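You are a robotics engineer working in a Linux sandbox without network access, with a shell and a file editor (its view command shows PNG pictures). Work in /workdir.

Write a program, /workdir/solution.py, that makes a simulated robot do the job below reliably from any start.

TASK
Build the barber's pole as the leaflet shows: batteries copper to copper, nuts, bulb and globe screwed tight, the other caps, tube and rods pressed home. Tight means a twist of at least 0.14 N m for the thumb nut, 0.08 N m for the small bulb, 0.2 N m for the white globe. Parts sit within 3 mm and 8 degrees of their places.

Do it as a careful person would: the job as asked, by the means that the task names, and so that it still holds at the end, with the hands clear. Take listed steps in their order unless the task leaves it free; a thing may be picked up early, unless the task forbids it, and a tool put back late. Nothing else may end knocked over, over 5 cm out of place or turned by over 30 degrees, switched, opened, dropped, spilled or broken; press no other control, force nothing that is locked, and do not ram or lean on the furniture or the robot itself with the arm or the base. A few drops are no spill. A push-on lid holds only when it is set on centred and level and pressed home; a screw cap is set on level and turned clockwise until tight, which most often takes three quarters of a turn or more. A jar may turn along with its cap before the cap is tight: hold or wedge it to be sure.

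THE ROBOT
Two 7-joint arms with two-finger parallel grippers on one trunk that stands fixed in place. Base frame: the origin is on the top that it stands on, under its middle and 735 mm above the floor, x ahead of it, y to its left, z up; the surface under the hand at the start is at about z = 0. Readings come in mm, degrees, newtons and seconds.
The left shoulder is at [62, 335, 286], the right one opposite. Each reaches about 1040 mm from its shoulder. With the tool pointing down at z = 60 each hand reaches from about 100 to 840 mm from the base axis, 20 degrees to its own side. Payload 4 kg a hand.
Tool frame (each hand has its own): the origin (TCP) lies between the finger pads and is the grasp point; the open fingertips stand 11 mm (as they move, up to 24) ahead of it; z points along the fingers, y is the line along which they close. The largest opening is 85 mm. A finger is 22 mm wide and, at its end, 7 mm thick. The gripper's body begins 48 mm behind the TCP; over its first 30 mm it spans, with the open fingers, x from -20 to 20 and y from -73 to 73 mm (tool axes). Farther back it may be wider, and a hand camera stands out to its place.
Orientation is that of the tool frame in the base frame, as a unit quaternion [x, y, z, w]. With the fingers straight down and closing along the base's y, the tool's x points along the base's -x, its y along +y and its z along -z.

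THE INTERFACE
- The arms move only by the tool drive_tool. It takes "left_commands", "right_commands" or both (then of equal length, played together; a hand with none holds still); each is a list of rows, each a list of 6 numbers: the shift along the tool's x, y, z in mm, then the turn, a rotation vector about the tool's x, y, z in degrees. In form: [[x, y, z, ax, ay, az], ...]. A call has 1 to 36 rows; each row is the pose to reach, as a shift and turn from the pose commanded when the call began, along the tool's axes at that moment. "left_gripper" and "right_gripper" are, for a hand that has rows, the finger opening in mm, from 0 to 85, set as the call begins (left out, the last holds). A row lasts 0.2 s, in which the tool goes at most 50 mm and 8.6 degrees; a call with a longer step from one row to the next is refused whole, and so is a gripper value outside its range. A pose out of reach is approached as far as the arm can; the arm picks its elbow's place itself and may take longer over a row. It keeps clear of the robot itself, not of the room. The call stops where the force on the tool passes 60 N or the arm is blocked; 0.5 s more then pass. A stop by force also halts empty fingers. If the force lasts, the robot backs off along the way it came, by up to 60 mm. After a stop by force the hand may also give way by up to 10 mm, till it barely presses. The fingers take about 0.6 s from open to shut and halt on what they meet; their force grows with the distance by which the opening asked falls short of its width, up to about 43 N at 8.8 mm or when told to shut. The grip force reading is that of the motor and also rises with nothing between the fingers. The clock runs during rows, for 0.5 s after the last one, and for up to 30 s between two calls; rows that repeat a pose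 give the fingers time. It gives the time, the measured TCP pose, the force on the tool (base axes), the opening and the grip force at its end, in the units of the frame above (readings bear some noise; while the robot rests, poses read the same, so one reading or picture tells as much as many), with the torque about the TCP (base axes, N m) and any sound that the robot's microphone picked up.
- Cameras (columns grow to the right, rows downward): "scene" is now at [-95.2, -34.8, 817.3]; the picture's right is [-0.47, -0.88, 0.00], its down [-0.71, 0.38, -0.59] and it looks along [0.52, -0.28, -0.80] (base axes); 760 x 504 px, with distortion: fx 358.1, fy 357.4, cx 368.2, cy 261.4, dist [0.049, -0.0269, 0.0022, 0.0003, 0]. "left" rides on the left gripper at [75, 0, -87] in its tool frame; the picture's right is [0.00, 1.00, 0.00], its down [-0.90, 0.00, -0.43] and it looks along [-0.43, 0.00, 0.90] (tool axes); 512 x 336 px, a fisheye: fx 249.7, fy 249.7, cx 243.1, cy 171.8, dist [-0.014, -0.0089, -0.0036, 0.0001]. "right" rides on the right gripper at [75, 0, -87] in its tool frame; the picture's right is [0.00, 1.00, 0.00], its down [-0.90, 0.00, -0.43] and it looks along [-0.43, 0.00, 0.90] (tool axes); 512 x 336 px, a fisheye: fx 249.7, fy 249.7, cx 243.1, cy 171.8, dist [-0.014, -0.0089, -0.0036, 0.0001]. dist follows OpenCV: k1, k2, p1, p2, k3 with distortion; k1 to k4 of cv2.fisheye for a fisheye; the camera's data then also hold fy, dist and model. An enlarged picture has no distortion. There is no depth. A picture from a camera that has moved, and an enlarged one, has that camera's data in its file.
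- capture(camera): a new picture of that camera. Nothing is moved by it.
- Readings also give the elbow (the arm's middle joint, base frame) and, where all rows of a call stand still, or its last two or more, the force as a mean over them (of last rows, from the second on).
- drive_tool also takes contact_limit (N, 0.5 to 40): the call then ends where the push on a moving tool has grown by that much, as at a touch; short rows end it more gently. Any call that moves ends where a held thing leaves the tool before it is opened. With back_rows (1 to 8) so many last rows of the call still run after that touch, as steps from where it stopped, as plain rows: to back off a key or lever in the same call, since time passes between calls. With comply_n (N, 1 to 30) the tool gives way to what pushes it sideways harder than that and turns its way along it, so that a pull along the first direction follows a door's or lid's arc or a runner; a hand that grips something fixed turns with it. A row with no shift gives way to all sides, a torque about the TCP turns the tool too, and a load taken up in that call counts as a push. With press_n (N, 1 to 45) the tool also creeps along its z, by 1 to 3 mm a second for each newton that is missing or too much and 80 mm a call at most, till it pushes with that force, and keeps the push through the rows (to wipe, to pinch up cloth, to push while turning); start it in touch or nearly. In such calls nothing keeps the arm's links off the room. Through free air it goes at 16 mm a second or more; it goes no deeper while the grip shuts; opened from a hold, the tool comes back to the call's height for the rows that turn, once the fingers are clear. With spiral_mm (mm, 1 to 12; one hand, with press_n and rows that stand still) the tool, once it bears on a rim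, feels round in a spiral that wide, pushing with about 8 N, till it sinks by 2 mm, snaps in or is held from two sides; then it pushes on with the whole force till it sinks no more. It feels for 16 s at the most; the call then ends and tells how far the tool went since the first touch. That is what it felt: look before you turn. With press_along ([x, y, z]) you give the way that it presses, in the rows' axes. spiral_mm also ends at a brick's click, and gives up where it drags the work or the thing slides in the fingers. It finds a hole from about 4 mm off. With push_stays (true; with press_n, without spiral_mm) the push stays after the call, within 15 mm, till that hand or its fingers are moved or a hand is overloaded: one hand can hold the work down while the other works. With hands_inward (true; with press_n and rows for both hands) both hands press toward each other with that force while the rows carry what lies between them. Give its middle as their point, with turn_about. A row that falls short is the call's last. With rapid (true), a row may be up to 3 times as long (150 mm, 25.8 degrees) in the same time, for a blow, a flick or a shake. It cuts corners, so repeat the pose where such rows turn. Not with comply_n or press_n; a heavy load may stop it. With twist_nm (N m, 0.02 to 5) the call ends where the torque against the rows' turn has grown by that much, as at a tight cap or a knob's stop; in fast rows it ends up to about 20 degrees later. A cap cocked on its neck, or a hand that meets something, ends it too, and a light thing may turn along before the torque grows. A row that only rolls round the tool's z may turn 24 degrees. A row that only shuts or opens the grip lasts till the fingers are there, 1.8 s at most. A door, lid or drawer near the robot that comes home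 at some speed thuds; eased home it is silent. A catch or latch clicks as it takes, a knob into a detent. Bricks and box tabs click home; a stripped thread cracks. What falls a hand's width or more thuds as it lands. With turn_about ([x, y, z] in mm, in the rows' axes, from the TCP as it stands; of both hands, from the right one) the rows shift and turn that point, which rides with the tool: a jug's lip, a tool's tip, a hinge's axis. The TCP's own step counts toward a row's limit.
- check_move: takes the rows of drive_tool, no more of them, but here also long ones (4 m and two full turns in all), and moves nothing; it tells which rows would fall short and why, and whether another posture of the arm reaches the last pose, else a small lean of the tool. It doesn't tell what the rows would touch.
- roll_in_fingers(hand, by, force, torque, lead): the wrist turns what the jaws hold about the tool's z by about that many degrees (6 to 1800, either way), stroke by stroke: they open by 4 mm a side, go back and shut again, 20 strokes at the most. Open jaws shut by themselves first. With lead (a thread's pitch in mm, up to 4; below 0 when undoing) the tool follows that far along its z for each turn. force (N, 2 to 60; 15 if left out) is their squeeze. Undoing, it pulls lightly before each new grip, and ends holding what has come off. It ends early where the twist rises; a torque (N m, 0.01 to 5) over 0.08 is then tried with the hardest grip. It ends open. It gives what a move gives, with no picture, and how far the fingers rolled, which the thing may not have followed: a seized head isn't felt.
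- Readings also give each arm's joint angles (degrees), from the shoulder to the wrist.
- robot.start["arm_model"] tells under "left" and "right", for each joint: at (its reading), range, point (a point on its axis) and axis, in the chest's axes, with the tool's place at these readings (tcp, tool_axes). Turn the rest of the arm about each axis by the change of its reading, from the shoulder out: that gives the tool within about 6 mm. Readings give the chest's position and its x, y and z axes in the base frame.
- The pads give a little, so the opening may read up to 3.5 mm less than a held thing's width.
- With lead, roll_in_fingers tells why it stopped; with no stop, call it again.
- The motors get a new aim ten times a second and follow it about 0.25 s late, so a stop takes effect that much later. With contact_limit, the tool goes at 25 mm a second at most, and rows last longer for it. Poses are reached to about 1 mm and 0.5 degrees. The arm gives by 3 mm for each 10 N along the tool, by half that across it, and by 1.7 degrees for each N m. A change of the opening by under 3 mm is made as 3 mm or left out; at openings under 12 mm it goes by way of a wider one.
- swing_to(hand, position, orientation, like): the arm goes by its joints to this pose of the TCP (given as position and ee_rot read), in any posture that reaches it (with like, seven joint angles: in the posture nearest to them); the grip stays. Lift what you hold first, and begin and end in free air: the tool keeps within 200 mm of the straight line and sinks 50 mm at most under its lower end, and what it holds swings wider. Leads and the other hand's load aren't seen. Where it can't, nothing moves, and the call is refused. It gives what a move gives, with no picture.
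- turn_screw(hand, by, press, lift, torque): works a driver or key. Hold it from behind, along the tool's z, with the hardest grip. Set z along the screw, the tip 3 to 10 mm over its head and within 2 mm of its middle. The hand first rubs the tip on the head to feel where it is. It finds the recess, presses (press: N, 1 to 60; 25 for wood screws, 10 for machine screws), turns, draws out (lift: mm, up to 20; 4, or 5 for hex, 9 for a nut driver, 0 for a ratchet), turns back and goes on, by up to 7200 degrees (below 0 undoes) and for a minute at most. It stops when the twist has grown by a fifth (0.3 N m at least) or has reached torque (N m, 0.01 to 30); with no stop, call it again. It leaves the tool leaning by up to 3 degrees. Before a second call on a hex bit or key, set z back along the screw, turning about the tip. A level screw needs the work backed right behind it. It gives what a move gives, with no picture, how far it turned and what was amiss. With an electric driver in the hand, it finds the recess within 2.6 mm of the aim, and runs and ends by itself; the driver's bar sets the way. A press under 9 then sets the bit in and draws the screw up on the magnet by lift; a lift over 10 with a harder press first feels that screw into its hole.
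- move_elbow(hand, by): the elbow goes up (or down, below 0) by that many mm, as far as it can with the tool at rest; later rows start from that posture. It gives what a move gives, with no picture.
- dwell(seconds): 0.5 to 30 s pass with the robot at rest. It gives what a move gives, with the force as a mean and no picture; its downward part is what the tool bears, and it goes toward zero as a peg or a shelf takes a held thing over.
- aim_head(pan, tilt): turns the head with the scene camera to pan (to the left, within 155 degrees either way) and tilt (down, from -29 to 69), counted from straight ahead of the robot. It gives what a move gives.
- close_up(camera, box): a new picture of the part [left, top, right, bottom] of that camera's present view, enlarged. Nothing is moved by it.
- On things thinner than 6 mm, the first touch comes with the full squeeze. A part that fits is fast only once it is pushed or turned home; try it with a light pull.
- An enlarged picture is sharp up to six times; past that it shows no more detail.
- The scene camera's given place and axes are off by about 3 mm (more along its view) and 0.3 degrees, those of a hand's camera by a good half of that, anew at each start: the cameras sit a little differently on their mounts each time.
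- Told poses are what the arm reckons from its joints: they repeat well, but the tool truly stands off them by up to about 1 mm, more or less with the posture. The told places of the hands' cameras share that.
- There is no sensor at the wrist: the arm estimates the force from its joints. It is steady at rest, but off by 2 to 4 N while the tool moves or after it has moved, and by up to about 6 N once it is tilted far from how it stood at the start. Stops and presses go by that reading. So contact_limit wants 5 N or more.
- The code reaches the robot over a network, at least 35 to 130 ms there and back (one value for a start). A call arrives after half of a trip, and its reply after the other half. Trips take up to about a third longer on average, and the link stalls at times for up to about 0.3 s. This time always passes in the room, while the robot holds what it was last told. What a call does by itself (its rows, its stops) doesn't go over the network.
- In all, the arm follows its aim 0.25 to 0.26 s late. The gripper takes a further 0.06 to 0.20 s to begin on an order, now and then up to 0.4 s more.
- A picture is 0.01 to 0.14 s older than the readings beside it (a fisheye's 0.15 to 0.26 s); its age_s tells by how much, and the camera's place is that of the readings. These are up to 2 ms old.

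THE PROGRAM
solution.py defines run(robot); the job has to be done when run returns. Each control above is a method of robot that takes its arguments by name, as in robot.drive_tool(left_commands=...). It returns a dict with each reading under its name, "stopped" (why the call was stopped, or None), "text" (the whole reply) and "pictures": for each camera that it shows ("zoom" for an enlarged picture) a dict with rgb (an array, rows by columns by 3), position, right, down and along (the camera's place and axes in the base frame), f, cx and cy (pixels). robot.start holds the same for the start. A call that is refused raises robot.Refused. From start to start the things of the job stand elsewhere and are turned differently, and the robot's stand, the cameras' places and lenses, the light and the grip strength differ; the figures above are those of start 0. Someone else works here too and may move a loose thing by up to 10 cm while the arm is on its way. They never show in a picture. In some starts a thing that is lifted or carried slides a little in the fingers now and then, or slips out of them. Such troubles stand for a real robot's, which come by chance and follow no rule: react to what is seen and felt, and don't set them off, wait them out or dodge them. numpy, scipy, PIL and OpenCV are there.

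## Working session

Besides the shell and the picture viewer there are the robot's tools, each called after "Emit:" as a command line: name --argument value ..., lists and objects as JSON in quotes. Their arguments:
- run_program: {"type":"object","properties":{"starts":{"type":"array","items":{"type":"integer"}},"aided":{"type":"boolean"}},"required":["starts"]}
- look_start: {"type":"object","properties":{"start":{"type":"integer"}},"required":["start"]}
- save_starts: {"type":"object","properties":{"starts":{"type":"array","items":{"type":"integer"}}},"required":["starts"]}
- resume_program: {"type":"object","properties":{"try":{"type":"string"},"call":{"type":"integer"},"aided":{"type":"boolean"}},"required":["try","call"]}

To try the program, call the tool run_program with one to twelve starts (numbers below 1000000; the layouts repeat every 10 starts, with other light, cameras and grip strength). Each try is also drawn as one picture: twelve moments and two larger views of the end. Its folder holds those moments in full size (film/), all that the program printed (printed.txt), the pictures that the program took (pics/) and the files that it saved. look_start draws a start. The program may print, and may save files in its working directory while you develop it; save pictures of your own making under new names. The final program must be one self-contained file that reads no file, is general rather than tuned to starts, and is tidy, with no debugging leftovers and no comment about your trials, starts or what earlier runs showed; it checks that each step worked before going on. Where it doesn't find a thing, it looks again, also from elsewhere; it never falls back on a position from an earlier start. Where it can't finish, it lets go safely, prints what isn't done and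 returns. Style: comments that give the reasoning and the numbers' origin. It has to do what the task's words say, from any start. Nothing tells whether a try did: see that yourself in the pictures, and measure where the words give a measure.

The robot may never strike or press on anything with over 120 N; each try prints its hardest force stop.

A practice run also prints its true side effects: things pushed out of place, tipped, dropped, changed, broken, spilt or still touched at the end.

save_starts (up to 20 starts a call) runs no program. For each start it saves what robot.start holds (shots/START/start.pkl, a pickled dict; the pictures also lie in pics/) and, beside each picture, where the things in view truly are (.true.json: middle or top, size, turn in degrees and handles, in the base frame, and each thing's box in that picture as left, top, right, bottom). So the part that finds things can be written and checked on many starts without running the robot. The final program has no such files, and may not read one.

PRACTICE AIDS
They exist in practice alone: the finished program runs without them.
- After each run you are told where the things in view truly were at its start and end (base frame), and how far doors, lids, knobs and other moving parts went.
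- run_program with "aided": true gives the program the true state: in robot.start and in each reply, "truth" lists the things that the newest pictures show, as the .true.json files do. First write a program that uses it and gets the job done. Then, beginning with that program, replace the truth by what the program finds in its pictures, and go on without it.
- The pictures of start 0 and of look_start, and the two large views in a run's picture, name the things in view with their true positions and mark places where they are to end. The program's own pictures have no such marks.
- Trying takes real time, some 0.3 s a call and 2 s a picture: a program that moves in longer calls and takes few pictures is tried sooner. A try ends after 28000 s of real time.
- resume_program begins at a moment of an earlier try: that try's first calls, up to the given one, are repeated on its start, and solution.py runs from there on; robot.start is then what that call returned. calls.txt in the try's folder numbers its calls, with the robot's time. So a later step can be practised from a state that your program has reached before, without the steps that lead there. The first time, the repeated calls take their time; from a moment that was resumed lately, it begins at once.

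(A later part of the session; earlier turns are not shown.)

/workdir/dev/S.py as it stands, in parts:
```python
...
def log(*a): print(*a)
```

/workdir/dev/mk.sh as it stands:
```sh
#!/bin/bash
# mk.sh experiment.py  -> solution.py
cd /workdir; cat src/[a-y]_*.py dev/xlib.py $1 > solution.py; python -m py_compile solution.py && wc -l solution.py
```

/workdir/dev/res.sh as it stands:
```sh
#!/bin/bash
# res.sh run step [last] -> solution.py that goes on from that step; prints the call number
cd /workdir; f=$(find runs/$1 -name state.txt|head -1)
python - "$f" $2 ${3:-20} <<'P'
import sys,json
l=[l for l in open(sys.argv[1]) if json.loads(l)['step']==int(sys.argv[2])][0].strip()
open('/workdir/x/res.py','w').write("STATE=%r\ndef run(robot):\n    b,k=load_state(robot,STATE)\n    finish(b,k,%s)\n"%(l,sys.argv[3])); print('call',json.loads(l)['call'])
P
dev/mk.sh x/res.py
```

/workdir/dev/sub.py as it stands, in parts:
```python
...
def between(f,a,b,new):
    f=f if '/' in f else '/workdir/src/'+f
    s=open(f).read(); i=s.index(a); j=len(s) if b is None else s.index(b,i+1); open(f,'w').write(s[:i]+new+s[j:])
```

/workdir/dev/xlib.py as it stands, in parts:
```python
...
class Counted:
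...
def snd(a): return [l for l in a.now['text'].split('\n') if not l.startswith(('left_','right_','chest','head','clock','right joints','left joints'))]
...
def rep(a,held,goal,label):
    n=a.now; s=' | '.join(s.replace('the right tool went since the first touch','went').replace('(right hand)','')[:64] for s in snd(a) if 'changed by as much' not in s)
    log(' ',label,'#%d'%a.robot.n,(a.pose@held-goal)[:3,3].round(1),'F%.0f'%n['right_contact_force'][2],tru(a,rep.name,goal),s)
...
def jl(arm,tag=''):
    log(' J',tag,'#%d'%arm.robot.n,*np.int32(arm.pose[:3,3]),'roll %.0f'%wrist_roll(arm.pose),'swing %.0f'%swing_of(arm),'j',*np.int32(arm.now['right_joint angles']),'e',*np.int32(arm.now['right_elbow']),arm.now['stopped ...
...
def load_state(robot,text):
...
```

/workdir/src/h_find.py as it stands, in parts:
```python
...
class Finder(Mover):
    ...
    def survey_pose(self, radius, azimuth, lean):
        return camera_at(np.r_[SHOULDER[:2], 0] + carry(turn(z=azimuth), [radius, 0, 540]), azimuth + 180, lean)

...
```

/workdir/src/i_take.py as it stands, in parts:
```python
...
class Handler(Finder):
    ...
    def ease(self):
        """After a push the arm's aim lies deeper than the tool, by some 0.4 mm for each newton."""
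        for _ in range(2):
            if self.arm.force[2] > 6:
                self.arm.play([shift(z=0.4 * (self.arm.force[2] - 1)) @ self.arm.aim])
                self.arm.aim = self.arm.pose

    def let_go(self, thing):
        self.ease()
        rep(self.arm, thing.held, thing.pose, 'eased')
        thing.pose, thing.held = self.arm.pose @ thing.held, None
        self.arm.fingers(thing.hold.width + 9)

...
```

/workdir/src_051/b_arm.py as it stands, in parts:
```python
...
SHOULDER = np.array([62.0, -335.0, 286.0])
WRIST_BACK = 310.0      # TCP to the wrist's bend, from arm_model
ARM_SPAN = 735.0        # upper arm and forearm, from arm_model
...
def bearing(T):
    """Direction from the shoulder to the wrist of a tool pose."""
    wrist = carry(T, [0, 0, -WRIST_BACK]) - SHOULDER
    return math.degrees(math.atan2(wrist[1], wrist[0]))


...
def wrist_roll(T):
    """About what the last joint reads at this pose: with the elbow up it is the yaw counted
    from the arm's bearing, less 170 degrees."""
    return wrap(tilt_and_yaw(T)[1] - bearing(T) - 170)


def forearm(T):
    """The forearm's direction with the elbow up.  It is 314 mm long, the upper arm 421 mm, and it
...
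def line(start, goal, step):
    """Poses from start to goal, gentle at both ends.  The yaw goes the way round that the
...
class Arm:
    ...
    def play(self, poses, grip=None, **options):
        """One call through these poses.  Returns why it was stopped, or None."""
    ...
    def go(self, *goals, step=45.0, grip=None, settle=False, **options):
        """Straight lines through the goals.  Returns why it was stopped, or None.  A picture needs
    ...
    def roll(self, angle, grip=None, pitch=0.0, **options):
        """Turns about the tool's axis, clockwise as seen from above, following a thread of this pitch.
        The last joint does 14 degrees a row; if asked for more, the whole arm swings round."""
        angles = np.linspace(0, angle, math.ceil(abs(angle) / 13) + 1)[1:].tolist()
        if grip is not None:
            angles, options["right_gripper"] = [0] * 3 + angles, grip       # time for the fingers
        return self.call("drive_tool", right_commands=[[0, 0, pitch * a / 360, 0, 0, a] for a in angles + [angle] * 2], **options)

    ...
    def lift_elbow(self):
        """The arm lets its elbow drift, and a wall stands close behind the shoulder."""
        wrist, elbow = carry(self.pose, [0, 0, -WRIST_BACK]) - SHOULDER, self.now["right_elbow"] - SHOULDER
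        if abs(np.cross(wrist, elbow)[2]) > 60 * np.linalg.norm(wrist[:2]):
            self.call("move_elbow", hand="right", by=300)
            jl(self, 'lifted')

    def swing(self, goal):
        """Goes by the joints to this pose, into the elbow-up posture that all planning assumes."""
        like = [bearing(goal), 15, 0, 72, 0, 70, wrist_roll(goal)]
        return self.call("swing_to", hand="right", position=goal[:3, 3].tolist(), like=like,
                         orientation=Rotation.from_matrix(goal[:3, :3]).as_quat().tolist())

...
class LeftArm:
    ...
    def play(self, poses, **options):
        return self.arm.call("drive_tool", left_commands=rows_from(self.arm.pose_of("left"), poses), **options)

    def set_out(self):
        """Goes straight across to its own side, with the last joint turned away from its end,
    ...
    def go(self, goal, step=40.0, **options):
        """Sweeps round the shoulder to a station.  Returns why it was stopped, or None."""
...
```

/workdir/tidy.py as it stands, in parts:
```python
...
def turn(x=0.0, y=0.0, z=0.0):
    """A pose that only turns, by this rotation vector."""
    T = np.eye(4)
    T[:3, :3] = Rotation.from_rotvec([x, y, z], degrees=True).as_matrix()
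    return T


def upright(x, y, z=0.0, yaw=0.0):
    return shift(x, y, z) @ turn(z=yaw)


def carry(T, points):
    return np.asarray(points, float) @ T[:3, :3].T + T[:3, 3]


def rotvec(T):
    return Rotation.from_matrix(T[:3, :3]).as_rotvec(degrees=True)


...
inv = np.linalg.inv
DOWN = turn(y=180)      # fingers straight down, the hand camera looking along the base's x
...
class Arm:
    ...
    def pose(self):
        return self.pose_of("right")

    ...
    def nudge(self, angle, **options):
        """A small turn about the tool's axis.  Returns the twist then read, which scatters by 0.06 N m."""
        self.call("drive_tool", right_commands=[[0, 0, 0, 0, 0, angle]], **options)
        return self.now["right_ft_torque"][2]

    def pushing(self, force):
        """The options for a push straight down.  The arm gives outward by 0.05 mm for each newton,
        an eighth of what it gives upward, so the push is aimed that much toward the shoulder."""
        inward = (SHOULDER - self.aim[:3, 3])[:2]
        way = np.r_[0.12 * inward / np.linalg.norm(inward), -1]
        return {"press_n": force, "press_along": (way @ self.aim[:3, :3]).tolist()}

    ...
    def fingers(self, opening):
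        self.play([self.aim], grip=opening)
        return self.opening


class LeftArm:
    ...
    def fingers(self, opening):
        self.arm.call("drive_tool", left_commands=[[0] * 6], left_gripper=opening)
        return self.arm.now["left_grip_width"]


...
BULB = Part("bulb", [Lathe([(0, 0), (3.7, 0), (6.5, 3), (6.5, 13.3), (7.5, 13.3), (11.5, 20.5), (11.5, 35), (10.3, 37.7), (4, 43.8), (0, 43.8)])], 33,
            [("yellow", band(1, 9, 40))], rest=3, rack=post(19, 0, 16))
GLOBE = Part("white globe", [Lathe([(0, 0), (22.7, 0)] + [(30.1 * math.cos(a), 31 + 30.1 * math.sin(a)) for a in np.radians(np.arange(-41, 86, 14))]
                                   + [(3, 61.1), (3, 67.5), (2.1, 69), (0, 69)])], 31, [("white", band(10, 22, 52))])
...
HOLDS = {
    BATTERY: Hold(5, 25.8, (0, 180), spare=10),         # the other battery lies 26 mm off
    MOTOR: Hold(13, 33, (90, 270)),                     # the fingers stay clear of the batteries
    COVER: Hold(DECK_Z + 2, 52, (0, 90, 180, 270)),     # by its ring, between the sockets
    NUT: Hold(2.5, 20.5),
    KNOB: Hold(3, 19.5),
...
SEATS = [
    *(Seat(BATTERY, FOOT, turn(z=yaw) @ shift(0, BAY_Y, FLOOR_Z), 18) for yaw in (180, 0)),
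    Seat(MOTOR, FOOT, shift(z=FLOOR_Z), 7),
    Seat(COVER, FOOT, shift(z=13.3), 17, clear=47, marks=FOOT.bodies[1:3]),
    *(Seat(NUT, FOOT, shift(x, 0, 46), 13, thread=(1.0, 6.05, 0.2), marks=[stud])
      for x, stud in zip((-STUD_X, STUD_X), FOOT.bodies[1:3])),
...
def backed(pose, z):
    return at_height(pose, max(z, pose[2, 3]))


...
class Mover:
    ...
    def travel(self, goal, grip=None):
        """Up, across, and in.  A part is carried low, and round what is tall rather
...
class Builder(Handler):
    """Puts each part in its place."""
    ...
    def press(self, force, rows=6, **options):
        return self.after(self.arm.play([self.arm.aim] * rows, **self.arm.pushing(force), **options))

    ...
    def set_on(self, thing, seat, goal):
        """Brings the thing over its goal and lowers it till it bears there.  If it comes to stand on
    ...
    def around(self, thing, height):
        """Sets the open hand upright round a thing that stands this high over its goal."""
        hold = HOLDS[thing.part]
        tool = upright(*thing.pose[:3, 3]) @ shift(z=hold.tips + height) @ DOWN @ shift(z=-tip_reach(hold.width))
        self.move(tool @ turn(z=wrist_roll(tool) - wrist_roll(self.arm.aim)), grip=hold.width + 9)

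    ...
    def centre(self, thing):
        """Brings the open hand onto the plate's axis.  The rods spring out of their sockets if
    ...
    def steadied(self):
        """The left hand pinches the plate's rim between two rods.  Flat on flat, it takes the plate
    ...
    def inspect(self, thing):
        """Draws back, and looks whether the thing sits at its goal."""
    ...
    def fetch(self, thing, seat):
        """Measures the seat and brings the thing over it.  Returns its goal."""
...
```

```bash
cd /workdir/dev; cat > /tmp/ed.py <<'E'
from sub import *
between('b_arm.py','def reachable','def limber','''def elbow_ahead(T):
    """How far the raised elbow stands out from the shoulder toward the wrist, seen from above."""
    return float(np.linalg.norm((carry(T, [0, 0, -WRIST_BACK]) - SHOULDER)[:2]) - 314 * np.linalg.norm(forearm(T)[:2]))


def reachable(T, spare=1.0):
    """Whether the arm takes this pose with its elbow up, off the wall behind the shoulder, and its
    joints off their ends.  Poses to work at keep the whole spare; poses on the way may use it up."""
    span = np.linalg.norm(carry(T, [0, 0, -WRIST_BACK]) - SHOULDER)
    return (230 + 15 * spare < span < ARM_SPAN - 4 - 10 * spare and abs(wrist_roll(T)) <= 160 - 15 * spare
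            and elbow_ahead(T) > 70 * spare - 115
            and math.degrees(math.acos(forearm(T) @ T[:3, 2])) < 115 - 5 * spare)      # the wrist bends 117 at most


''')
between('b_arm.py','''        while poses:
            back''','    def roll(','''        while poses:
            count = 1 + len(list(itertools.takewhile(self.in_one_call, poses[1:36])))
            stopped = self.play(poses[:count], grip=grip, **options)
            if stopped:
                return stopped
            poses, grip = poses[count:], None
            if poses:       # the arm has stopped a little off the line: rejoin it
                self.lift_elbow()
                poses = line(self.aim, poses[0], step) + poses[1:]
        return None

    def in_one_call(self, T):
        """A row turns by less than half a turn.  And close to the shoulder the elbow swings out by
        nearly as much as the bearing changes: from 45 degrees on, it can meet the wall."""
        return (np.linalg.norm(rotvec(inv(self.aim) @ T)) < 165
                and (elbow_ahead(T) > 60 or abs(bearing(T) - bearing(self.aim)) < 18))

''')
between('b_arm.py','    def lift_elbow','    def swing(','''    def lift_elbow(self):
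        """Brings the elbow back over the line from the shoulder to the wrist, if it has drifted."""
        wrist, elbow = carry(self.pose, [0, 0, -WRIST_BACK]) - SHOULDER, self.now["right_elbow"] - SHOULDER
        if abs(np.cross(wrist, elbow)[2]) > 60 * np.linalg.norm(wrist[:2]):
            jl(self, 'before')
            if self.call("move_elbow", hand="right", by=300):
                print("The elbow met something.")
            jl(self, 'lifted')

''')
E
PYTHONPATH=. python /tmp/ed.py; cd ..; python - <<'E'
import sys; sys.path.insert(0,'dev')
from S import *
for p in ((406,-231,260),(10,-99,259),(74,-61,220),(108,-70,439),(327,-288,439),(156,-254,140),(156,-254,300),(200,-74,200),(435,-248,30)):
    T=upright(*p,200)@DOWN; print(p,round(elbow_ahead(T)),round(bearing(T)),forearm(T).round(2))
E
cat > x/elbow.py <<'E'
def run(robot):
    b=Builder(Counted(robot)); arm=b.arm
    b.left.set_out(); arm.go(backed(arm.aim,400)); arm.swing(b.survey_pose(*b.SURVEY[0]))
    worst=[0]
    call=arm.call
    def spy(name,**k):
        r=call(name,**k); c=(np.array(arm.now['right_elbow'])-SHOULDER)[:2]@[-.707,-.707]; worst[0]=max(worst[0],c); return r
    arm.call=spy
    def note(tag):
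        log('##',tag,'wall %.0f'%worst[0],'t%.0f #%d'%(arm.now['clock'],arm.robot.n),[l for l in snd(arm) if 'hardest' in l]); worst[0]=0
    for turned in (0,12,-7):
        for radius,azimuth,lean in b.SURVEY: b.travel(b.survey_pose(radius,azimuth+turned,lean),grip=85)
        note('survey %d'%turned)
    def at(x,y,z,roll):
        T=upright(x,y,z)@DOWN; return upright(x,y,z,bearing(T)+170+roll)@DOWN
    for p,r,q in (((10,-99,259),-61,(74,-61,230)),((60,-100,259),-30,(101,-95,230)),((13,-60,259),-61,(60,-20,230)),((200,-200,300),0,(156,-254,230)),((100,-200,300),0,(150,-200,230))):
        arm.go(at(406,-231,260,71)); arm.lift_elbow(); note('pole')
        if not reachable(at(*p,r),0) or not reachable(at(*q,13),0): log('unreachable',p,q); continue
        arm.go(at(*p,r),settle=True); jl(arm); arm.lift_elbow(); arm.go(at(*q,13),settle=True); jl(arm); note(str(p))
        arm.lift_elbow(); arm.go(at(423,-153,260,61),step=24); jl(arm); note('back')
E
dev/mk.sh x/elbow.py
```

```text
(406, -231, 260) 74 17 [ 0.87  0.26 -0.42]
(10, -99, 259) -41 102 [-0.19  0.88 -0.43]
(74, -61, 220) 15 87 [ 0.04  0.83 -0.56]
(108, -70, 439) -42 80 [0.17 0.98 0.14]
(327, -288, 439) -42 10 [0.97 0.17 0.14]
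(156, -254, 140) -63 41 [ 0.45  0.39 -0.8 ]
(156, -254, 300) -185 41 [ 0.75  0.64 -0.17]
(200, -74, 200) 48 62 [ 0.37  0.69 -0.62]
(435, -248, 30) 250 13 [ 0.41  0.1  -0.91]
2167 solution.py
```

Emit:
run_program --starts '[72]' --aided true

```text
start 72: the program ran to its end; ended at 170 s after 79 calls; force stops 0; side effects: none; picture: runs/052_start72/film.png
truly, at the start (base frame, mm): iron pole foot middle [416.0, -204.0, 30.0], turned 128.0 degrees; gear motor middle [612.0, -236.0, 24.0], turned 131.0 degrees; round battery middle [635.0, -534.0, 19.0], turned 132.0 degrees; round battery middle [674.0, -499.0, 19.0], turned 132.0 degrees; red pole cover middle [556.0, -360.0, 23.0], turned 129.0 degrees; striped drum middle [263.0, -141.0, 70.0], turned 141.0 degrees; open sign middle [145.0, 96.0, 25.0], turned 127.0 degrees; thumb nut middle [600.0, -135.0, 7.0], turned 118.0 degrees; thumb nut middle [674.0, -192.0, 7.0], turned 142.0 degrees; ribbed switch cap middle [312.0, 192.0, 8.0], turned 158.0 degrees; drive disc middle [816.0, -346.0, 15.0], turned 152.0 degrees; clear tube middle [190.0, -42.0, 80.0], turned 138.0 degrees; guard rod middle [154.0, -156.0, 92.0], turned 131.0 degrees; guard rod middle [127.0, -125.0, 92.0], turned 131.0 degrees; guard rod middle [101.0, -95.0, 92.0], turned 131.0 degrees; guard rod middle [75.0, -65.0, 92.0], turned 131.0 degrees
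truly, at the end (base frame, mm): iron pole foot middle [416.0, -204.0, 30.0], turned 128.0 degrees; gear motor middle [612.0, -236.0, 24.0], turned 131.0 degrees; round battery middle [635.0, -534.0, 19.0], turned 132.0 degrees; round battery middle [674.0, -499.0, 19.0], turned 132.0 degrees; red pole cover middle [556.0, -360.0, 23.0], turned 129.0 degrees; striped drum middle [263.0, -141.0, 70.0], turned 141.0 degrees; open sign middle [145.0, 96.0, 25.0], turned 127.0 degrees; thumb nut middle [600.0, -135.0, 7.0], turned 118.0 degrees; thumb nut middle [674.0, -192.0, 7.0], turned 142.0 degrees; ribbed switch cap middle [312.0, 192.0, 8.0], turned 158.0 degrees; drive disc middle [816.0, -346.0, 15.0], turned 152.0 degrees; clear tube middle [190.0, -42.0, 80.0], turned 138.0 degrees; guard rod middle [154.0, -156.0, 92.0], turned 131.0 degrees; guard rod middle [127.0, -125.0, 92.0], turned 131.0 degrees; guard rod middle [101.0, -95.0, 92.0], turned 131.0 degrees; guard rod middle [75.0, -65.0, 92.0], turned 131.0 degrees
```

```bash
cd /workdir; grep -v travel runs/052_start72/log.txt | awk '/## survey 0/{f=1} /##/{print; next} /survey -7/{g=1} {if (NR>60) print}' | cut -c1-130 | tail -75;  grep "##" runs/052_start72/log.txt | head -4
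```

```text
## survey 0 wall 127 t56 #15 []
## survey 12 wall 117 t83 #26 []
## survey -7 wall 127 t115 #41 []
## pole wall 0 t118 #42 []
## (10, -99, 259) wall 69 t129 #50 []
## back wall 2 t135 #53 []
## pole wall 0 t136 #54 []
## (60, -100, 259) wall 64 t145 #61 []
## back wall 20 t151 #64 []
## pole wall 0 t152 #65 []
## (13, -60, 259) wall 53 t161 #73 []
## back wall 27 t168 #77 []
## pole wall 0 t169 #78 []
## pole wall 0 t170 #79 []
## survey 0 wall 127 t56 #15 []
## survey 12 wall 117 t83 #26 []
## survey -7 wall 127 t115 #41 []
## pole wall 0 t118 #42 []
```

```bash
cd /workdir; dev/res.sh 051_start71 16 >/dev/null; head -1 x/res.py > x/state71.py; cat x/state71.py > x/bulb.py; cat >> x/bulb.py <<'E'
def Z(b,tag):
    r=b.arm.robot.close_up(camera='right',box=[215,150,275,215]); n=b.arm.now
    log('  ',tag,'#%d'%b.arm.robot.n,'z %.1f F %.0f w %.1f g %.0f'%(b.arm.pose[2,3],b.arm.force[2],b.arm.opening,n['right_gripper_force']),' '.join('%s(z%s y%s t%s)'%(t['name'].split()[-1],t['foot_top_z'][0],t['yaw'],t['tilt']) for t in r.get('truth',[]) if any(k in t['name'] for k in ('holder','bulb','crown'))),n.get('heard',''))
def run(robot):
    b,k=load_state(robot,STATE); seat=SEATS[16]; arm=b.arm
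    thing=next(t for t in b.things if t.kind is BULB); rep.name='bulb'; hold=HOLDS[BULB]
    goal=b.fetch(thing,seat)
    with b.steadied():
        goal=b.set_on(thing,seat,goal); Z(b,'set on'); b.let_go(thing); thing.pose=goal; Z(b,'let go')
        pitch,turns,twist=seat.thread
        b.around(thing,seat.rests); quick=turns*360-18
        for _ in range(5):
            arm.roll(wrist_roll(arm.pose)-quick/10,grip=hold.width+9); b.centre(thing); Z(b,'before')
            arm.roll(quick/5,grip=hold.width-2.8,pitch=pitch); Z(b,'stroke %.0f'%(quick/5))
        for force in (19,19,15,15,10,0,19,25):
            arm.fingers(hold.width+9); b.around(thing,0)
            arm.roll(wrist_roll(arm.pose)-30,grip=hold.width+9)
            idle=[arm.nudge(1) for _ in range(8)]; b.centre(thing); arm.fingers(hold.width-10); Z(b,'gripped %d idle %s'%(force,np.round(idle,2)))
            push=arm.pushing(force) if force else {}
            if force: b.press(force,rows=3)
            arm.play([arm.aim@turn(z=a) for a in range(5,46,5)],**push); Z(b,'45: Tz %.2f'%arm.now['right_ft_torque'][2])
            felt=[arm.nudge(3,**(arm.pushing(force) if force else {})) for _ in range(10)]; Z(b,'30: felt %.2f %s'%(np.mean(felt)-np.mean(idle),np.round(felt,2)))
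            b.ease()
        arm.fingers(hold.width+9); b.around(thing,0); b.centre(thing); arm.fingers(hold.width-10); Z(b,'undo?')
        felt=[arm.nudge(-3) for _ in range(15)]; Z(b,'undone %s'%np.round(felt,2)); arm.fingers(hold.width+9)
E
dev/mk.sh x/bulb.py
```

```text
2173 solution.py
```

Emit:
resume_program --try "051_start71" --call 440 --aided true

```text
start 71: the program ran to its end; ended at 1366 s after 334 calls; force stops 0; side effects: none; picture: runs/053_start71/film.png
truly, at the start (base frame, mm): iron pole foot middle [436.0, -248.0, 30.0], turned 140.0 degrees; gear motor middle [606.0, -224.0, 24.0], turned 136.0 degrees; round battery middle [649.0, -601.0, 19.0], turned 132.0 degrees; round battery middle [688.0, -566.0, 19.0], turned 132.0 degrees; red pole cover middle [571.0, -430.0, 23.0], turned 119.0 degrees; striped drum middle [293.0, -307.0, 70.0], turned 120.0 degrees; open sign middle [217.0, 137.0, 25.0], turned 126.0 degrees; thumb nut middle [677.0, -270.0, 7.0], turned 168.0 degrees; thumb nut middle [693.0, -326.0, 7.0], turned 125.0 degrees; ribbed switch cap middle [324.0, 94.0, 8.0], turned 123.0 degrees; drive disc middle [763.0, -457.0, 15.0], turned 157.0 degrees; clear tube middle [156.0, -254.0, 80.0], turned 162.0 degrees; guard rod middle [202.0, -74.0, 92.0], turned 134.0 degrees; guard rod middle [174.0, -45.0, 92.0], turned 134.0 degrees; guard rod middle [146.0, -16.0, 92.0], turned 134.0 degrees; guard rod middle [118.0, 12.0, 92.0], turned 134.0 degrees
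truly, at the end (base frame, mm): iron pole foot middle [435.0, -248.0, 30.0], turned 140.0 degrees; gear motor middle [435.0, -248.0, 36.0], turned 140.0 degrees; round battery middle [409.0, -280.0, 25.0], turned 140.0 degrees; round battery middle [462.0, -217.0, 25.0], turned -40.0 degrees; red pole cover middle [436.0, -248.0, 37.0], turned 140.0 degrees; striped drum middle [434.0, -248.0, 125.0], turned 118.0 degrees; open sign middle [217.0, 137.0, 25.0], turned 126.0 degrees; thumb nut middle [484.0, -289.0, 53.0], turned 118.0 degrees; thumb nut middle [386.0, -207.0, 53.0], turned 128.0 degrees; ribbed switch cap middle [395.0, -297.0, 54.0], turned 79.0 degrees; drive disc middle [435.0, -248.0, 66.0], turned 177.0 degrees; clear tube middle [436.0, -248.0, 126.0], turned 162.0 degrees; guard rod middle [390.0, -252.0, 132.0], turned 45.0 degrees; guard rod middle [440.0, -294.0, 132.0], turned 84.0 degrees; guard rod middle [482.0, -244.0, 132.0], turned 165.0 degrees; guard rod middle [432.0, -202.0, 132.0], turned 155.0 degrees
```

```bash
cd /workdir; grep -v "travel\|^ J\|centre\|  L " runs/053_start71/log.txt | cut -c1-230
```

```text
 plan 7 along 0.0 w 23 lean 0 rolls 4 7
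 sight 0.62 [-0.4 -0.2] -0.2
 marks 0.66 [0.2 0.2] 0.0
 close look bulb [(0.88, [389.3, 1.0], 0.0), (0.2, [389.0, 6.1], 0.0)]
 plan 7 along 0.0 w 23 lean 0 rolls 4 7
 still there 0.83 [-0.   0.   0.2]
 in hand #450 [(0.7, [-0.0, 0.0, -0.3])] w 22.8
 steady [-76. 356. 208. -40.] [-78. 334. 208. -40.]
 work 0.71 [ 0.3 -0.2]
 in hand #459 [(0.7, [-0.0, -0.0, -0.3]), (0.7, [-0.0, -0.1, -0.3]), (0.74, [-0.4, -0.1, -0.3])] w 22.8
  touch #461 [0.3 0.2 7.5] F4  
   set on #462 z 282.7 F 4 w 22.8 g 34  
  eased #462 [0. 0. 0.] F4  
   let go #464 z 282.6 F 3 w 32.5 g 0  
   before #468 z 282.7 F 3 w 32.5 g 0  
   stroke 212 #470 z 281.1 F 1 w 22.8 g 6  
   before #473 z 281.1 F 1 w 32.0 g 0  
   stroke 212 #475 z 279.5 F 2 w 22.8 g 7  
   before #480 z 279.1 F 2 w 32.0 g 0  
   stroke 212 #482 z 277.4 F 1 w 22.8 g 7  
   before #485 z 277.8 F 3 w 32.0 g 0  
   stroke 212 #487 z 276.2 F 2 w 22.8 g 7  
   before #490 z 276.0 F 2 w 32.0 g 0  
   stroke 212 #492 z 275.3 F 2 w 22.8 g 6  
   gripped 19 idle [ 0.01 -0.02  0.04 -0.1  -0.1  -0.04 -0.03  0.03] #506 z 274.6 F 2 w 22.8 g 28  
   45: Tz 0.05 #509 z 274.1 F 19 w 22.8 g 29  
   30: felt 0.07 [-0.05  0.1   0.14  0.01  0.09  0.08  0.03 -0.01 -0.01  0.03] #520 z 274.1 F 20 w 22.8 g 29  
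   gripped 19 idle [-0.12 -0.07 -0.04  0.    0.04 -0.02 -0.13 -0.05] #540 z 275.6 F 1 w 22.4 g 30  
   45: Tz 0.09 #543 z 275.3 F 18 w 22.4 g 30  
   30: felt 0.06 [ 0.14 -0.08  0.01  0.06  0.08  0.01  0.01 -0.01 -0.04 -0.05] #554 z 275.1 F 15 w 22.8 g 30  
   gripped 15 idle [-0.01  0.05  0.05  0.04 -0.06 -0.1  -0.14 -0.1 ] #571 z 272.6 F 0 w 22.8 g 33  
   45: Tz 0.08 #574 z 272.4 F 14 w 22.8 g 33  
   30: felt 0.07 [ 0.19 -0.03 -0.03 -0.08 -0.12 -0.05  0.17  0.12  0.09  0.07] #585 z 272.4 F 16 w 22.8 g 34  
   gripped 15 idle [-0.07 -0.02  0.08  0.1  -0.05 -0.1  -0.02 -0.01] #604 z 275.1 F 2 w 22.8 g 28  
   45: Tz 0.03 #607 z 274.9 F 12 w 22.8 g 28  
   30: felt 0.03 [ 0.06  0.07  0.01 -0.03 -0.01  0.07  0.01  0.04 -0.04  0.05] #618 z 274.9 F 14 w 22.8 g 28  
   gripped 10 idle [-0.11 -0.12 -0.11 -0.13 -0.08 -0.09 -0.05  0.  ] #639 z 274.7 F 3 w 22.8 g 27  
   45: Tz -0.11 #642 z 274.6 F 10 w 22.8 g 27  
   30: felt 0.05 [-0.09 -0.07 -0.03  0.01 -0.07  0.04 -0.01 -0.04  0.   -0.07] #653 z 274.5 F 11 w 22.8 g 27  
   gripped 0 idle [-0.22 -0.14 -0.15 -0.09 -0.17 -0.14 -0.18 -0.17] #668 z 275.2 F 2 w 22.8 g 30  
   45: Tz 0.01 #670 z 275.4 F 2 w 22.8 g 30  
   30: felt 0.14 [-0.1  -0.06 -0.02  0.03  0.11  0.03 -0.01 -0.15 -0.03 -0.01] #681 z 275.3 F 3 w 22.8 g 30  
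   gripped 19 idle [-0.12 -0.23 -0.25 -0.22 -0.2  -0.11 -0.09 -0.11] #695 z 275.2 F 2 w 22.8 g 28  
   45: Tz 0.04 #698 z 274.8 F 19 w 22.8 g 27  
   30: felt 0.21 [ 0.05  0.04 -0.07 -0.1   0.01  0.05  0.18  0.09  0.15  0.05] #709 z 274.7 F 20 w 22.8 g 27  
   gripped 25 idle [-0.06 -0.12 -0.16 -0.13 -0.12 -0.04  0.07  0.01] #724 z 274.9 F 2 w 22.8 g 30  
   45: Tz -0.02 #727 z 274.5 F 24 w 22.8 g 30  
   30: felt 0.15 [ 0.08  0.13  0.06 -0.04  0.1   0.17  0.12  0.1   0.    0.07] #738 z 274.5 F 24 w 22.8 g 30  
   undo? #752 z 274.6 F 3 w 22.8 g 27  
   undone [-0.14 -0.15 -0.2  -0.19 -0.14 -0.06 -0.09 -0.24 -0.21 -0.16 -0.24 -0.19
 -0.27 -0.23 -0.26] #768 z 274.7 F 1 w 22.8 g 28  
```

```bash
cd /workdir; cat x/state71.py > x/bulb.py; cat >> x/bulb.py <<'E'
def Z(b,tag):
    r=b.arm.robot.close_up(camera='right',box=[228,215,258,245]); n=b.arm.now
    log('  ',tag,'#%d'%b.arm.robot.n,'z %.1f F %.0f w %.1f g %.0f'%(b.arm.pose[2,3],b.arm.force[2],b.arm.opening,n['right_gripper_force']),'L %.1f %.1f T%.2f'%(*n['left_contact_force'][:2],n['left_ft_torque'][2]),len(r.get('truth',[])),' '.join('%s(z%s y%s)'%(t['name'].split()[-1],t['foot_top_z'][0],t['yaw']) for t in r.get('truth',[]) if any(k in t['name'] for k in ('holder','bulb','crown','globe'))),n.get('heard',''))
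def still(arm,n=1):
    out=[]
    for _ in range(n):
        arm.call('drive_tool',right_commands=[[0]*6]*2); out.append(arm.now['right_ft_torque'][2])
    return out
def run(robot):
    b,k=load_state(robot,STATE); seat=SEATS[16]; arm=b.arm
    thing=next(t for t in b.things if t.kind is BULB); rep.name='bulb'; hold=HOLDS[BULB]
    goal=b.fetch(thing,seat)
    with b.steadied():
        goal=b.set_on(thing,seat,goal); b.let_go(thing); thing.pose=goal; thing.seated=True; Z(b,'let go'); log('still',still(arm,4))
        pitch,turns,twist=seat.thread
        b.around(thing,seat.rests); quick=turns*360-18
        for _ in range(5):
            arm.roll(wrist_roll(arm.pose)-quick/10,grip=hold.width+9); b.centre(thing)
            arm.roll(quick/5,grip=hold.width-2.8,pitch=pitch); Z(b,'stroke %.0f'%(quick/5))
        for force,way in ((0,1),(25,1),(25,1),(25,1),(0,-1),(10,-1),(25,1)):
            arm.fingers(hold.width+9); b.around(thing,2.5)
            arm.roll(wrist_roll(arm.pose)-36*way)
            idle=[arm.nudge(9*way) for _ in range(8)]; arm.roll(-72*way); b.centre(thing); arm.fingers(hold.width-10); Z(b,'gripped %d idle %.2f %s'%(force,np.mean(idle),np.round(idle,2)))
            if force: b.press(force,rows=3)
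            felt=[arm.nudge(9*way,**(arm.pushing(force) if force else {})) for _ in range(8)]; Z(b,'felt %.2f %s'%(np.mean(felt)-np.mean(idle),np.round(felt,2)))
            a=still(arm,1) if not force else []; b.ease(); c=still(arm,2); arm.fingers(hold.width+9); log('    loaded',a,c,'released',arm.now['right_ft_torque'][2],still(arm,2))
    b.inspect(thing); thing.built=True
    seat=SEATS[17]; thing=next(t for t in b.things if t.kind is GLOBE); rep.name='globe'; hold=HOLDS[GLOBE]
    goal=b.fetch(thing,seat)
    with b.steadied():
        goal=b.set_on(thing,seat,goal); b.let_go(thing); thing.pose=goal; thing.seated=True; Z(b,'let go')
        pitch,turns,twist=seat.thread
        b.around(thing,seat.rests); quick=turns*360-18
        for _ in range(3):
            arm.roll(wrist_roll(arm.pose)-quick/6,grip=hold.width+9); b.centre(thing)
            arm.roll(quick/3,grip=hold.width-4.5,pitch=pitch); Z(b,'stroke %.0f'%(quick/3))
        arm.fingers(hold.width+9); b.around(thing,0); arm.roll(wrist_roll(arm.pose)-70); a=6; seated=0
        for k in range(22):
            b.centre(thing); arm.fingers(hold.width-10); g=arm.now['right_ft_torque'][2]
            for _ in range(a//2): t=arm.nudge(2)
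            c=still(arm,2); Z(b,'turned %d'%a); arm.fingers(hold.width+9); r=arm.now['right_ft_torque'][2]; d=still(arm,1)
            log('    gripped %.2f nudged %.2f'%(g,t),c,'released',r,d,'HELD %.2f %.2f'%(t-r,c[-1]-d[-1]),arm.now.get('heard',''))
            seated+=t-r>0.1
            if seated>=2: a+=2
            if a>18 or arm.pops>json.loads(STATE)['pops']: break
E
dev/mk.sh x/bulb.py
```

```text
2193 solution.py
```

Emit:
resume_program --try "051_start71" --call 440 --aided true

```text
start 71: the program ran to its end; ended at 1510 s after 405 calls; force stops 0; side effects: none; picture: runs/054_start71/film.png
truly, at the start (base frame, mm): iron pole foot middle [436.0, -248.0, 30.0], turned 140.0 degrees; gear motor middle [606.0, -224.0, 24.0], turned 136.0 degrees; round battery middle [649.0, -601.0, 19.0], turned 132.0 degrees; round battery middle [688.0, -566.0, 19.0], turned 132.0 degrees; red pole cover middle [571.0, -430.0, 23.0], turned 119.0 degrees; striped drum middle [293.0, -307.0, 70.0], turned 120.0 degrees; open sign middle [217.0, 137.0, 25.0], turned 126.0 degrees; thumb nut middle [677.0, -270.0, 7.0], turned 168.0 degrees; thumb nut middle [693.0, -326.0, 7.0], turned 125.0 degrees; ribbed switch cap middle [324.0, 94.0, 8.0], turned 123.0 degrees; drive disc middle [763.0, -457.0, 15.0], turned 157.0 degrees; clear tube middle [156.0, -254.0, 80.0], turned 162.0 degrees; guard rod middle [202.0, -74.0, 92.0], turned 134.0 degrees; guard rod middle [174.0, -45.0, 92.0], turned 134.0 degrees; guard rod middle [146.0, -16.0, 92.0], turned 134.0 degrees; guard rod middle [118.0, 12.0, 92.0], turned 134.0 degrees
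truly, at the end (base frame, mm): iron pole foot middle [435.0, -249.0, 30.0], turned 139.0 degrees; red pole cover middle [436.0, -249.0, 37.0], turned 139.0 degrees; striped drum middle [434.0, -249.0, 125.0], turned 117.0 degrees; open sign middle [217.0, 137.0, 25.0], turned 126.0 degrees; thumb nut middle [484.0, -291.0, 53.0], turned 117.0 degrees; thumb nut middle [387.0, -207.0, 53.0], turned 126.0 degrees; ribbed switch cap middle [394.0, -297.0, 54.0], turned 78.0 degrees; clear tube middle [436.0, -249.0, 126.0], turned 159.0 degrees; guard rod middle [390.0, -251.0, 132.0], turned 44.0 degrees; guard rod middle [438.0, -295.0, 132.0], turned 83.0 degrees; guard rod middle [482.0, -247.0, 132.0], turned 163.0 degrees; guard rod middle [434.0, -203.0, 132.0], turned 154.0 degrees; blue crown middle [436.0, -249.0, 215.0], turned 134.0 degrees; white globe middle [436.0, -249.0, 258.0], turned 70.0 degrees; brass finial middle [340.0, 58.0, 14.0], turned 144.0 degrees; bulb stand middle [389.0, 1.0, 8.0], turned 139.0 degrees
```

```bash
cd /workdir; grep -v "travel\|^ J\|centre\|  L \| plan\|sight\|in hand" runs/054_start71/log.txt | cut -c1-210
```

```text
 marks 0.68 [0.1 0.2] 0.0
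 close look bulb [(0.87, [389.2, 1.0], 0.0), (0.19, [384.3, 3.0], 0.0)]
 still there 0.85 [-0.1  0.1  0.1]
 steady [-76. 356. 208. -40.] [-79. 335. 208. -40.]
 work 0.72 [ 0.1 -0. ]
  touch #461 [ 0.4 -0.7  7.4] F3 T(436 -248 z240 y109 t0) 
  eased #461 [0. 0. 0.] F3 T(436 -248 z240 y109 t0) 
   let go #463 z 283.1 F 2 w 32.5 g 0 L -2.0 -0.6 T0.29 16 crown(z199.0 y140.0) holder(z211.0 y122.0) bulb(z240.0 y109.0) globe(z0.0 y126.0) 
still [-0.07, -0.04, -0.04, -0.06]
   stroke 212 #474 z 281.0 F 4 w 22.8 g 6 L -2.0 -0.5 T0.28 16 crown(z199.0 y140.0) holder(z211.0 y122.0) bulb(z238.0 y-103.0) globe(z0.0 y126.0) 
   stroke 212 #478 z 279.7 F 1 w 22.8 g 7 L -2.3 -0.7 T0.30 16 crown(z199.0 y140.0) holder(z211.0 y122.0) bulb(z237.0 y45.0) globe(z0.0 y126.0) 
   stroke 212 #484 z 277.6 F 3 w 22.8 g 6 L -2.3 -0.6 T0.28 16 crown(z199.0 y140.0) holder(z211.0 y122.0) bulb(z235.0 y-167.0) globe(z0.0 y126.0) 
   stroke 212 #488 z 277.0 F 2 w 22.8 g 6 L -2.5 -0.5 T0.30 16 crown(z199.0 y140.0) holder(z211.0 y122.0) bulb(z233.0 y-19.0) globe(z0.0 y126.0) 
   stroke 212 #499 z 275.4 F 3 w 22.8 g 7 L -2.3 -0.6 T0.31 16 crown(z199.0 y140.0) holder(z211.0 y121.0) bulb(z232.0 y129.0) globe(z0.0 y126.0) 
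   gripped 0 idle -0.08 [-0.05 -0.08 -0.1  -0.06 -0.13 -0.08 -0.09 -0.07] #514 z 277.4 F 3 w 22.8 g 28 L -2.3 -0.4 T0.29 16 crown(z199.0 y140.0) holder(z211.0 y121.0) bulb(z231.0 y129.0) globe(z0.0 y126.0) 
   felt 0.04 [-0.11 -0.07 -0.03  0.01  0.   -0.09 -0.08  0.01] #523 z 277.4 F 1 w 22.8 g 28 L -2.2 -0.3 T0.29 16 crown(z199.0 y140.0) holder(z211.0 y58.0) bulb(z231.0 y57.0) globe(z0.0 y126.0) 
    loaded [-0.03] [-0.03, -0.06] released -0.06 [-0.05, -0.07]
   gripped 25 idle -0.08 [-0.18 -0.06  0.02 -0.03 -0.03 -0.12 -0.17 -0.04] #550 z 278.0 F 1 w 22.4 g 34 L -2.1 -0.5 T0.29 16 crown(z199.0 y140.0) holder(z211.0 y57.0) bulb(z231.0 y57.0) globe(z0.0 y126.0) 
   felt 0.16 [0.   0.15 0.04 0.18 0.04 0.17 0.08 0.03] #560 z 277.5 F 25 w 22.4 g 33 L -0.9 0.4 T0.20 16 crown(z199.0 y140.0) holder(z211.0 y-1.0) bulb(z231.0 y-15.0) globe(z0.0 y126.0) 
    loaded [] [-0.06, -0.09] released 0.01 [-0.01, -0.01]
   gripped 25 idle -0.09 [-0.13 -0.08 -0.17 -0.18 -0.07  0.06 -0.1  -0.04] #581 z 278.5 F 2 w 22.4 g 27 L -2.0 -0.3 T0.29 16 crown(z199.0 y140.0) holder(z211.0 y-2.0) bulb(z231.0 y-15.0) globe(z0.0 y126.0) 
   felt 0.18 [0.14 0.06 0.06 0.13 0.14 0.07 0.04 0.11] #591 z 275.6 F 25 w 22.8 g 28 L -1.1 0.5 T0.23 16 crown(z199.0 y140.0) holder(z211.0 y-59.0) bulb(z231.0 y-73.0) globe(z0.0 y126.0) 
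    loaded [] [0.04, 0.05] released 0.01 [0.02, 0.0]
   gripped 25 idle -0.09 [ 0.   -0.02 -0.1  -0.09 -0.17 -0.04 -0.12 -0.19] #616 z 274.7 F 3 w 22.8 g 27 L -2.0 -0.4 T0.28 16 crown(z199.0 y140.0) holder(z211.0 y-60.0) bulb(z231.0 y-73.0) globe(z0.0 y126.0) 
   felt 0.14 [0.01 0.1  0.07 0.   0.12 0.04 0.04 0.03] #626 z 274.3 F 25 w 22.8 g 27 L -1.0 0.4 T0.24 16 crown(z199.0 y140.0) holder(z211.0 y-131.0) bulb(z231.0 y-144.0) globe(z0.0 y126.0) 
    loaded [] [-0.07, -0.09] released -0.01 [-0.02, -0.03]
   gripped 0 idle -0.11 [-0.18 -0.03 -0.08 -0.11 -0.15 -0.03 -0.15 -0.11] #647 z 277.2 F 1 w 22.8 g 29 L -2.0 -0.2 T0.31 16 crown(z199.0 y140.0) holder(z211.0 y-131.0) bulb(z231.0 y-144.0) globe(z0.0 y126.0) 
   felt -0.08 [-0.2  -0.15 -0.18 -0.28 -0.33 -0.06 -0.11 -0.14] #656 z 277.4 F 2 w 22.8 g 29 L -2.3 -0.6 T0.36 16 crown(z199.0 y140.0) holder(z211.0 y-59.0) bulb(z231.0 y-72.0) globe(z0.0 y126.0) 
    loaded [-0.1] [-0.08, -0.07] released -0.03 [-0.02, -0.03]
   gripped 10 idle -0.11 [-0.15 -0.08 -0.18 -0.14 -0.08 -0.19  0.06 -0.12] #677 z 277.6 F 3 w 22.4 g 33 L -2.4 -0.7 T0.37 16 crown(z199.0 y140.0) holder(z211.0 y-59.0) bulb(z231.0 y-73.0) globe(z0.0 y126.0) 
   felt -0.06 [-0.18 -0.19 -0.1  -0.21 -0.14 -0.26 -0.24 -0.06] #687 z 277.5 F 12 w 22.4 g 34 L -2.5 -1.2 T0.43 16 crown(z199.0 y140.0) holder(z211.0 y-8.0) bulb(z231.0 y-1.0) globe(z0.0 y126.0) 
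    loaded [] [0.0, 0.02] released 0.02 [0.01, 0.02]
   gripped 25 idle -0.08 [-0.05 -0.14 -0.04 -0.15 -0.15 -0.03 -0.04 -0.08] #710 z 277.5 F 0 w 22.8 g 27 L -2.6 -0.9 T0.40 16 crown(z199.0 y140.0) holder(z211.0 y-8.0) bulb(z231.0 y-1.0) globe(z0.0 y126.0) 
   felt 0.13 [ 0.13  0.06 -0.06  0.    0.21  0.04 -0.04 -0.01] #720 z 275.9 F 25 w 22.8 g 28 L -1.3 0.2 T0.29 16 crown(z199.0 y140.0) holder(z211.0 y-54.0) bulb(z231.0 y-67.0) globe(z0.0 y126.0) 
    loaded [] [-0.14, -0.14] released -0.21 [-0.21, -0.2]
 inspect 0.87 [-0.1 -0.1 -1.5] T(436 -248 z231 y-67 t0) 0
 close look white globe [(0.96, [256.8, 4.2], 0.0), (0.04, [271.7, -6.6], 0.0)]
 still there 0.89 [ 0.1 -0.2 -0.4]
 steady [-75. 354. 208. -40.] [-78. 332. 208. -40.]
 work 0.70 [0.3 0.1]
  touch #756 [ 0.6 -0.   6.8] F3 T(436 -248 z230 y75 t0) 
  eased #756 [0. 0. 0.] F3 T(436 -248 z230 y75 t0) 
   let go #758 z 267.7 F 3 w 69.2 g 0 L -4.1 -1.0 T0.54 16 crown(z199.0 y140.0) holder(z211.0 y-54.0) bulb(z231.0 y-67.0) globe(z230.0 y75.0) 
   stroke 234 #767 z 265.8 F 2 w 58.5 g 10 L -3.4 -1.1 T0.53 16 crown(z199.0 y140.0) holder(z211.0 y-54.0) bulb(z231.0 y-67.0) globe(z228.0 y-158.0) 
   stroke 234 #773 z 264.0 F 2 w 58.8 g 9 L -3.3 -1.6 T0.51 16 crown(z199.0 y140.0) holder(z211.0 y-54.0) bulb(z231.0 y-67.0) globe(z226.0 y-32.0) 
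   stroke 234 #777 z 261.5 F 3 w 58.5 g 9 L -3.2 -0.9 T0.51 16 crown(z199.0 y140.0) holder(z211.0 y-54.0) bulb(z231.0 y-67.0) globe(z224.0 y94.0) 
   turned 6 #792 z 261.6 F 2 w 59.2 g 28 L -2.7 -1.2 T0.53 16 crown(z199.0 y140.0) holder(z211.0 y-54.0) bulb(z231.0 y-67.0) globe(z224.0 y89.0) 
    gripped -0.04 nudged 0.16 [0.13, 0.16] released -0.09 [-0.09] HELD 0.25 0.25 
   turned 6 #802 z 261.7 F 2 w 59.2 g 33 L -2.4 -0.8 T0.56 16 crown(z199.0 y140.0) holder(z211.0 y-54.0) bulb(z231.0 y-68.0) globe(z224.0 y84.0) 
    gripped -0.10 nudged 0.18 [0.19, 0.12] released -0.1 [-0.15] HELD 0.28 0.27 
   turned 8 #813 z 261.8 F 1 w 59.2 g 27 L -2.1 -0.8 T0.50 16 crown(z199.0 y139.0) holder(z211.0 y-54.0) bulb(z231.0 y-68.0) globe(z224.0 y76.0) 
    gripped -0.15 nudged 0.27 [0.29, 0.28] released -0.11 [-0.09] HELD 0.38 0.37 
   turned 10 #825 z 262.1 F 1 w 58.0 g 31 L -1.3 1.0 T0.20 16 crown(z199.0 y138.0) holder(z211.0 y-56.0) bulb(z231.0 y-69.0) globe(z224.0 y74.0) 
    gripped -0.09 nudged 0.52 [0.47, 0.48] released -0.08 [-0.07] HELD 0.60 0.55 
   HEARD pop, pop, pop, pop #833
   turned 12 #838 z 262.1 F 2 w 56.4 g 30 L 1.6 2.2 T0.35 16 crown(z199.0 y134.0) holder(z211.0 y-60.0) bulb(z231.0 y-74.0) globe(z224.0 y69.0) 
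    gripped -0.07 nudged 0.91 [0.67, 0.73] released -0.03 [-0.05] HELD 0.94 0.78 
```

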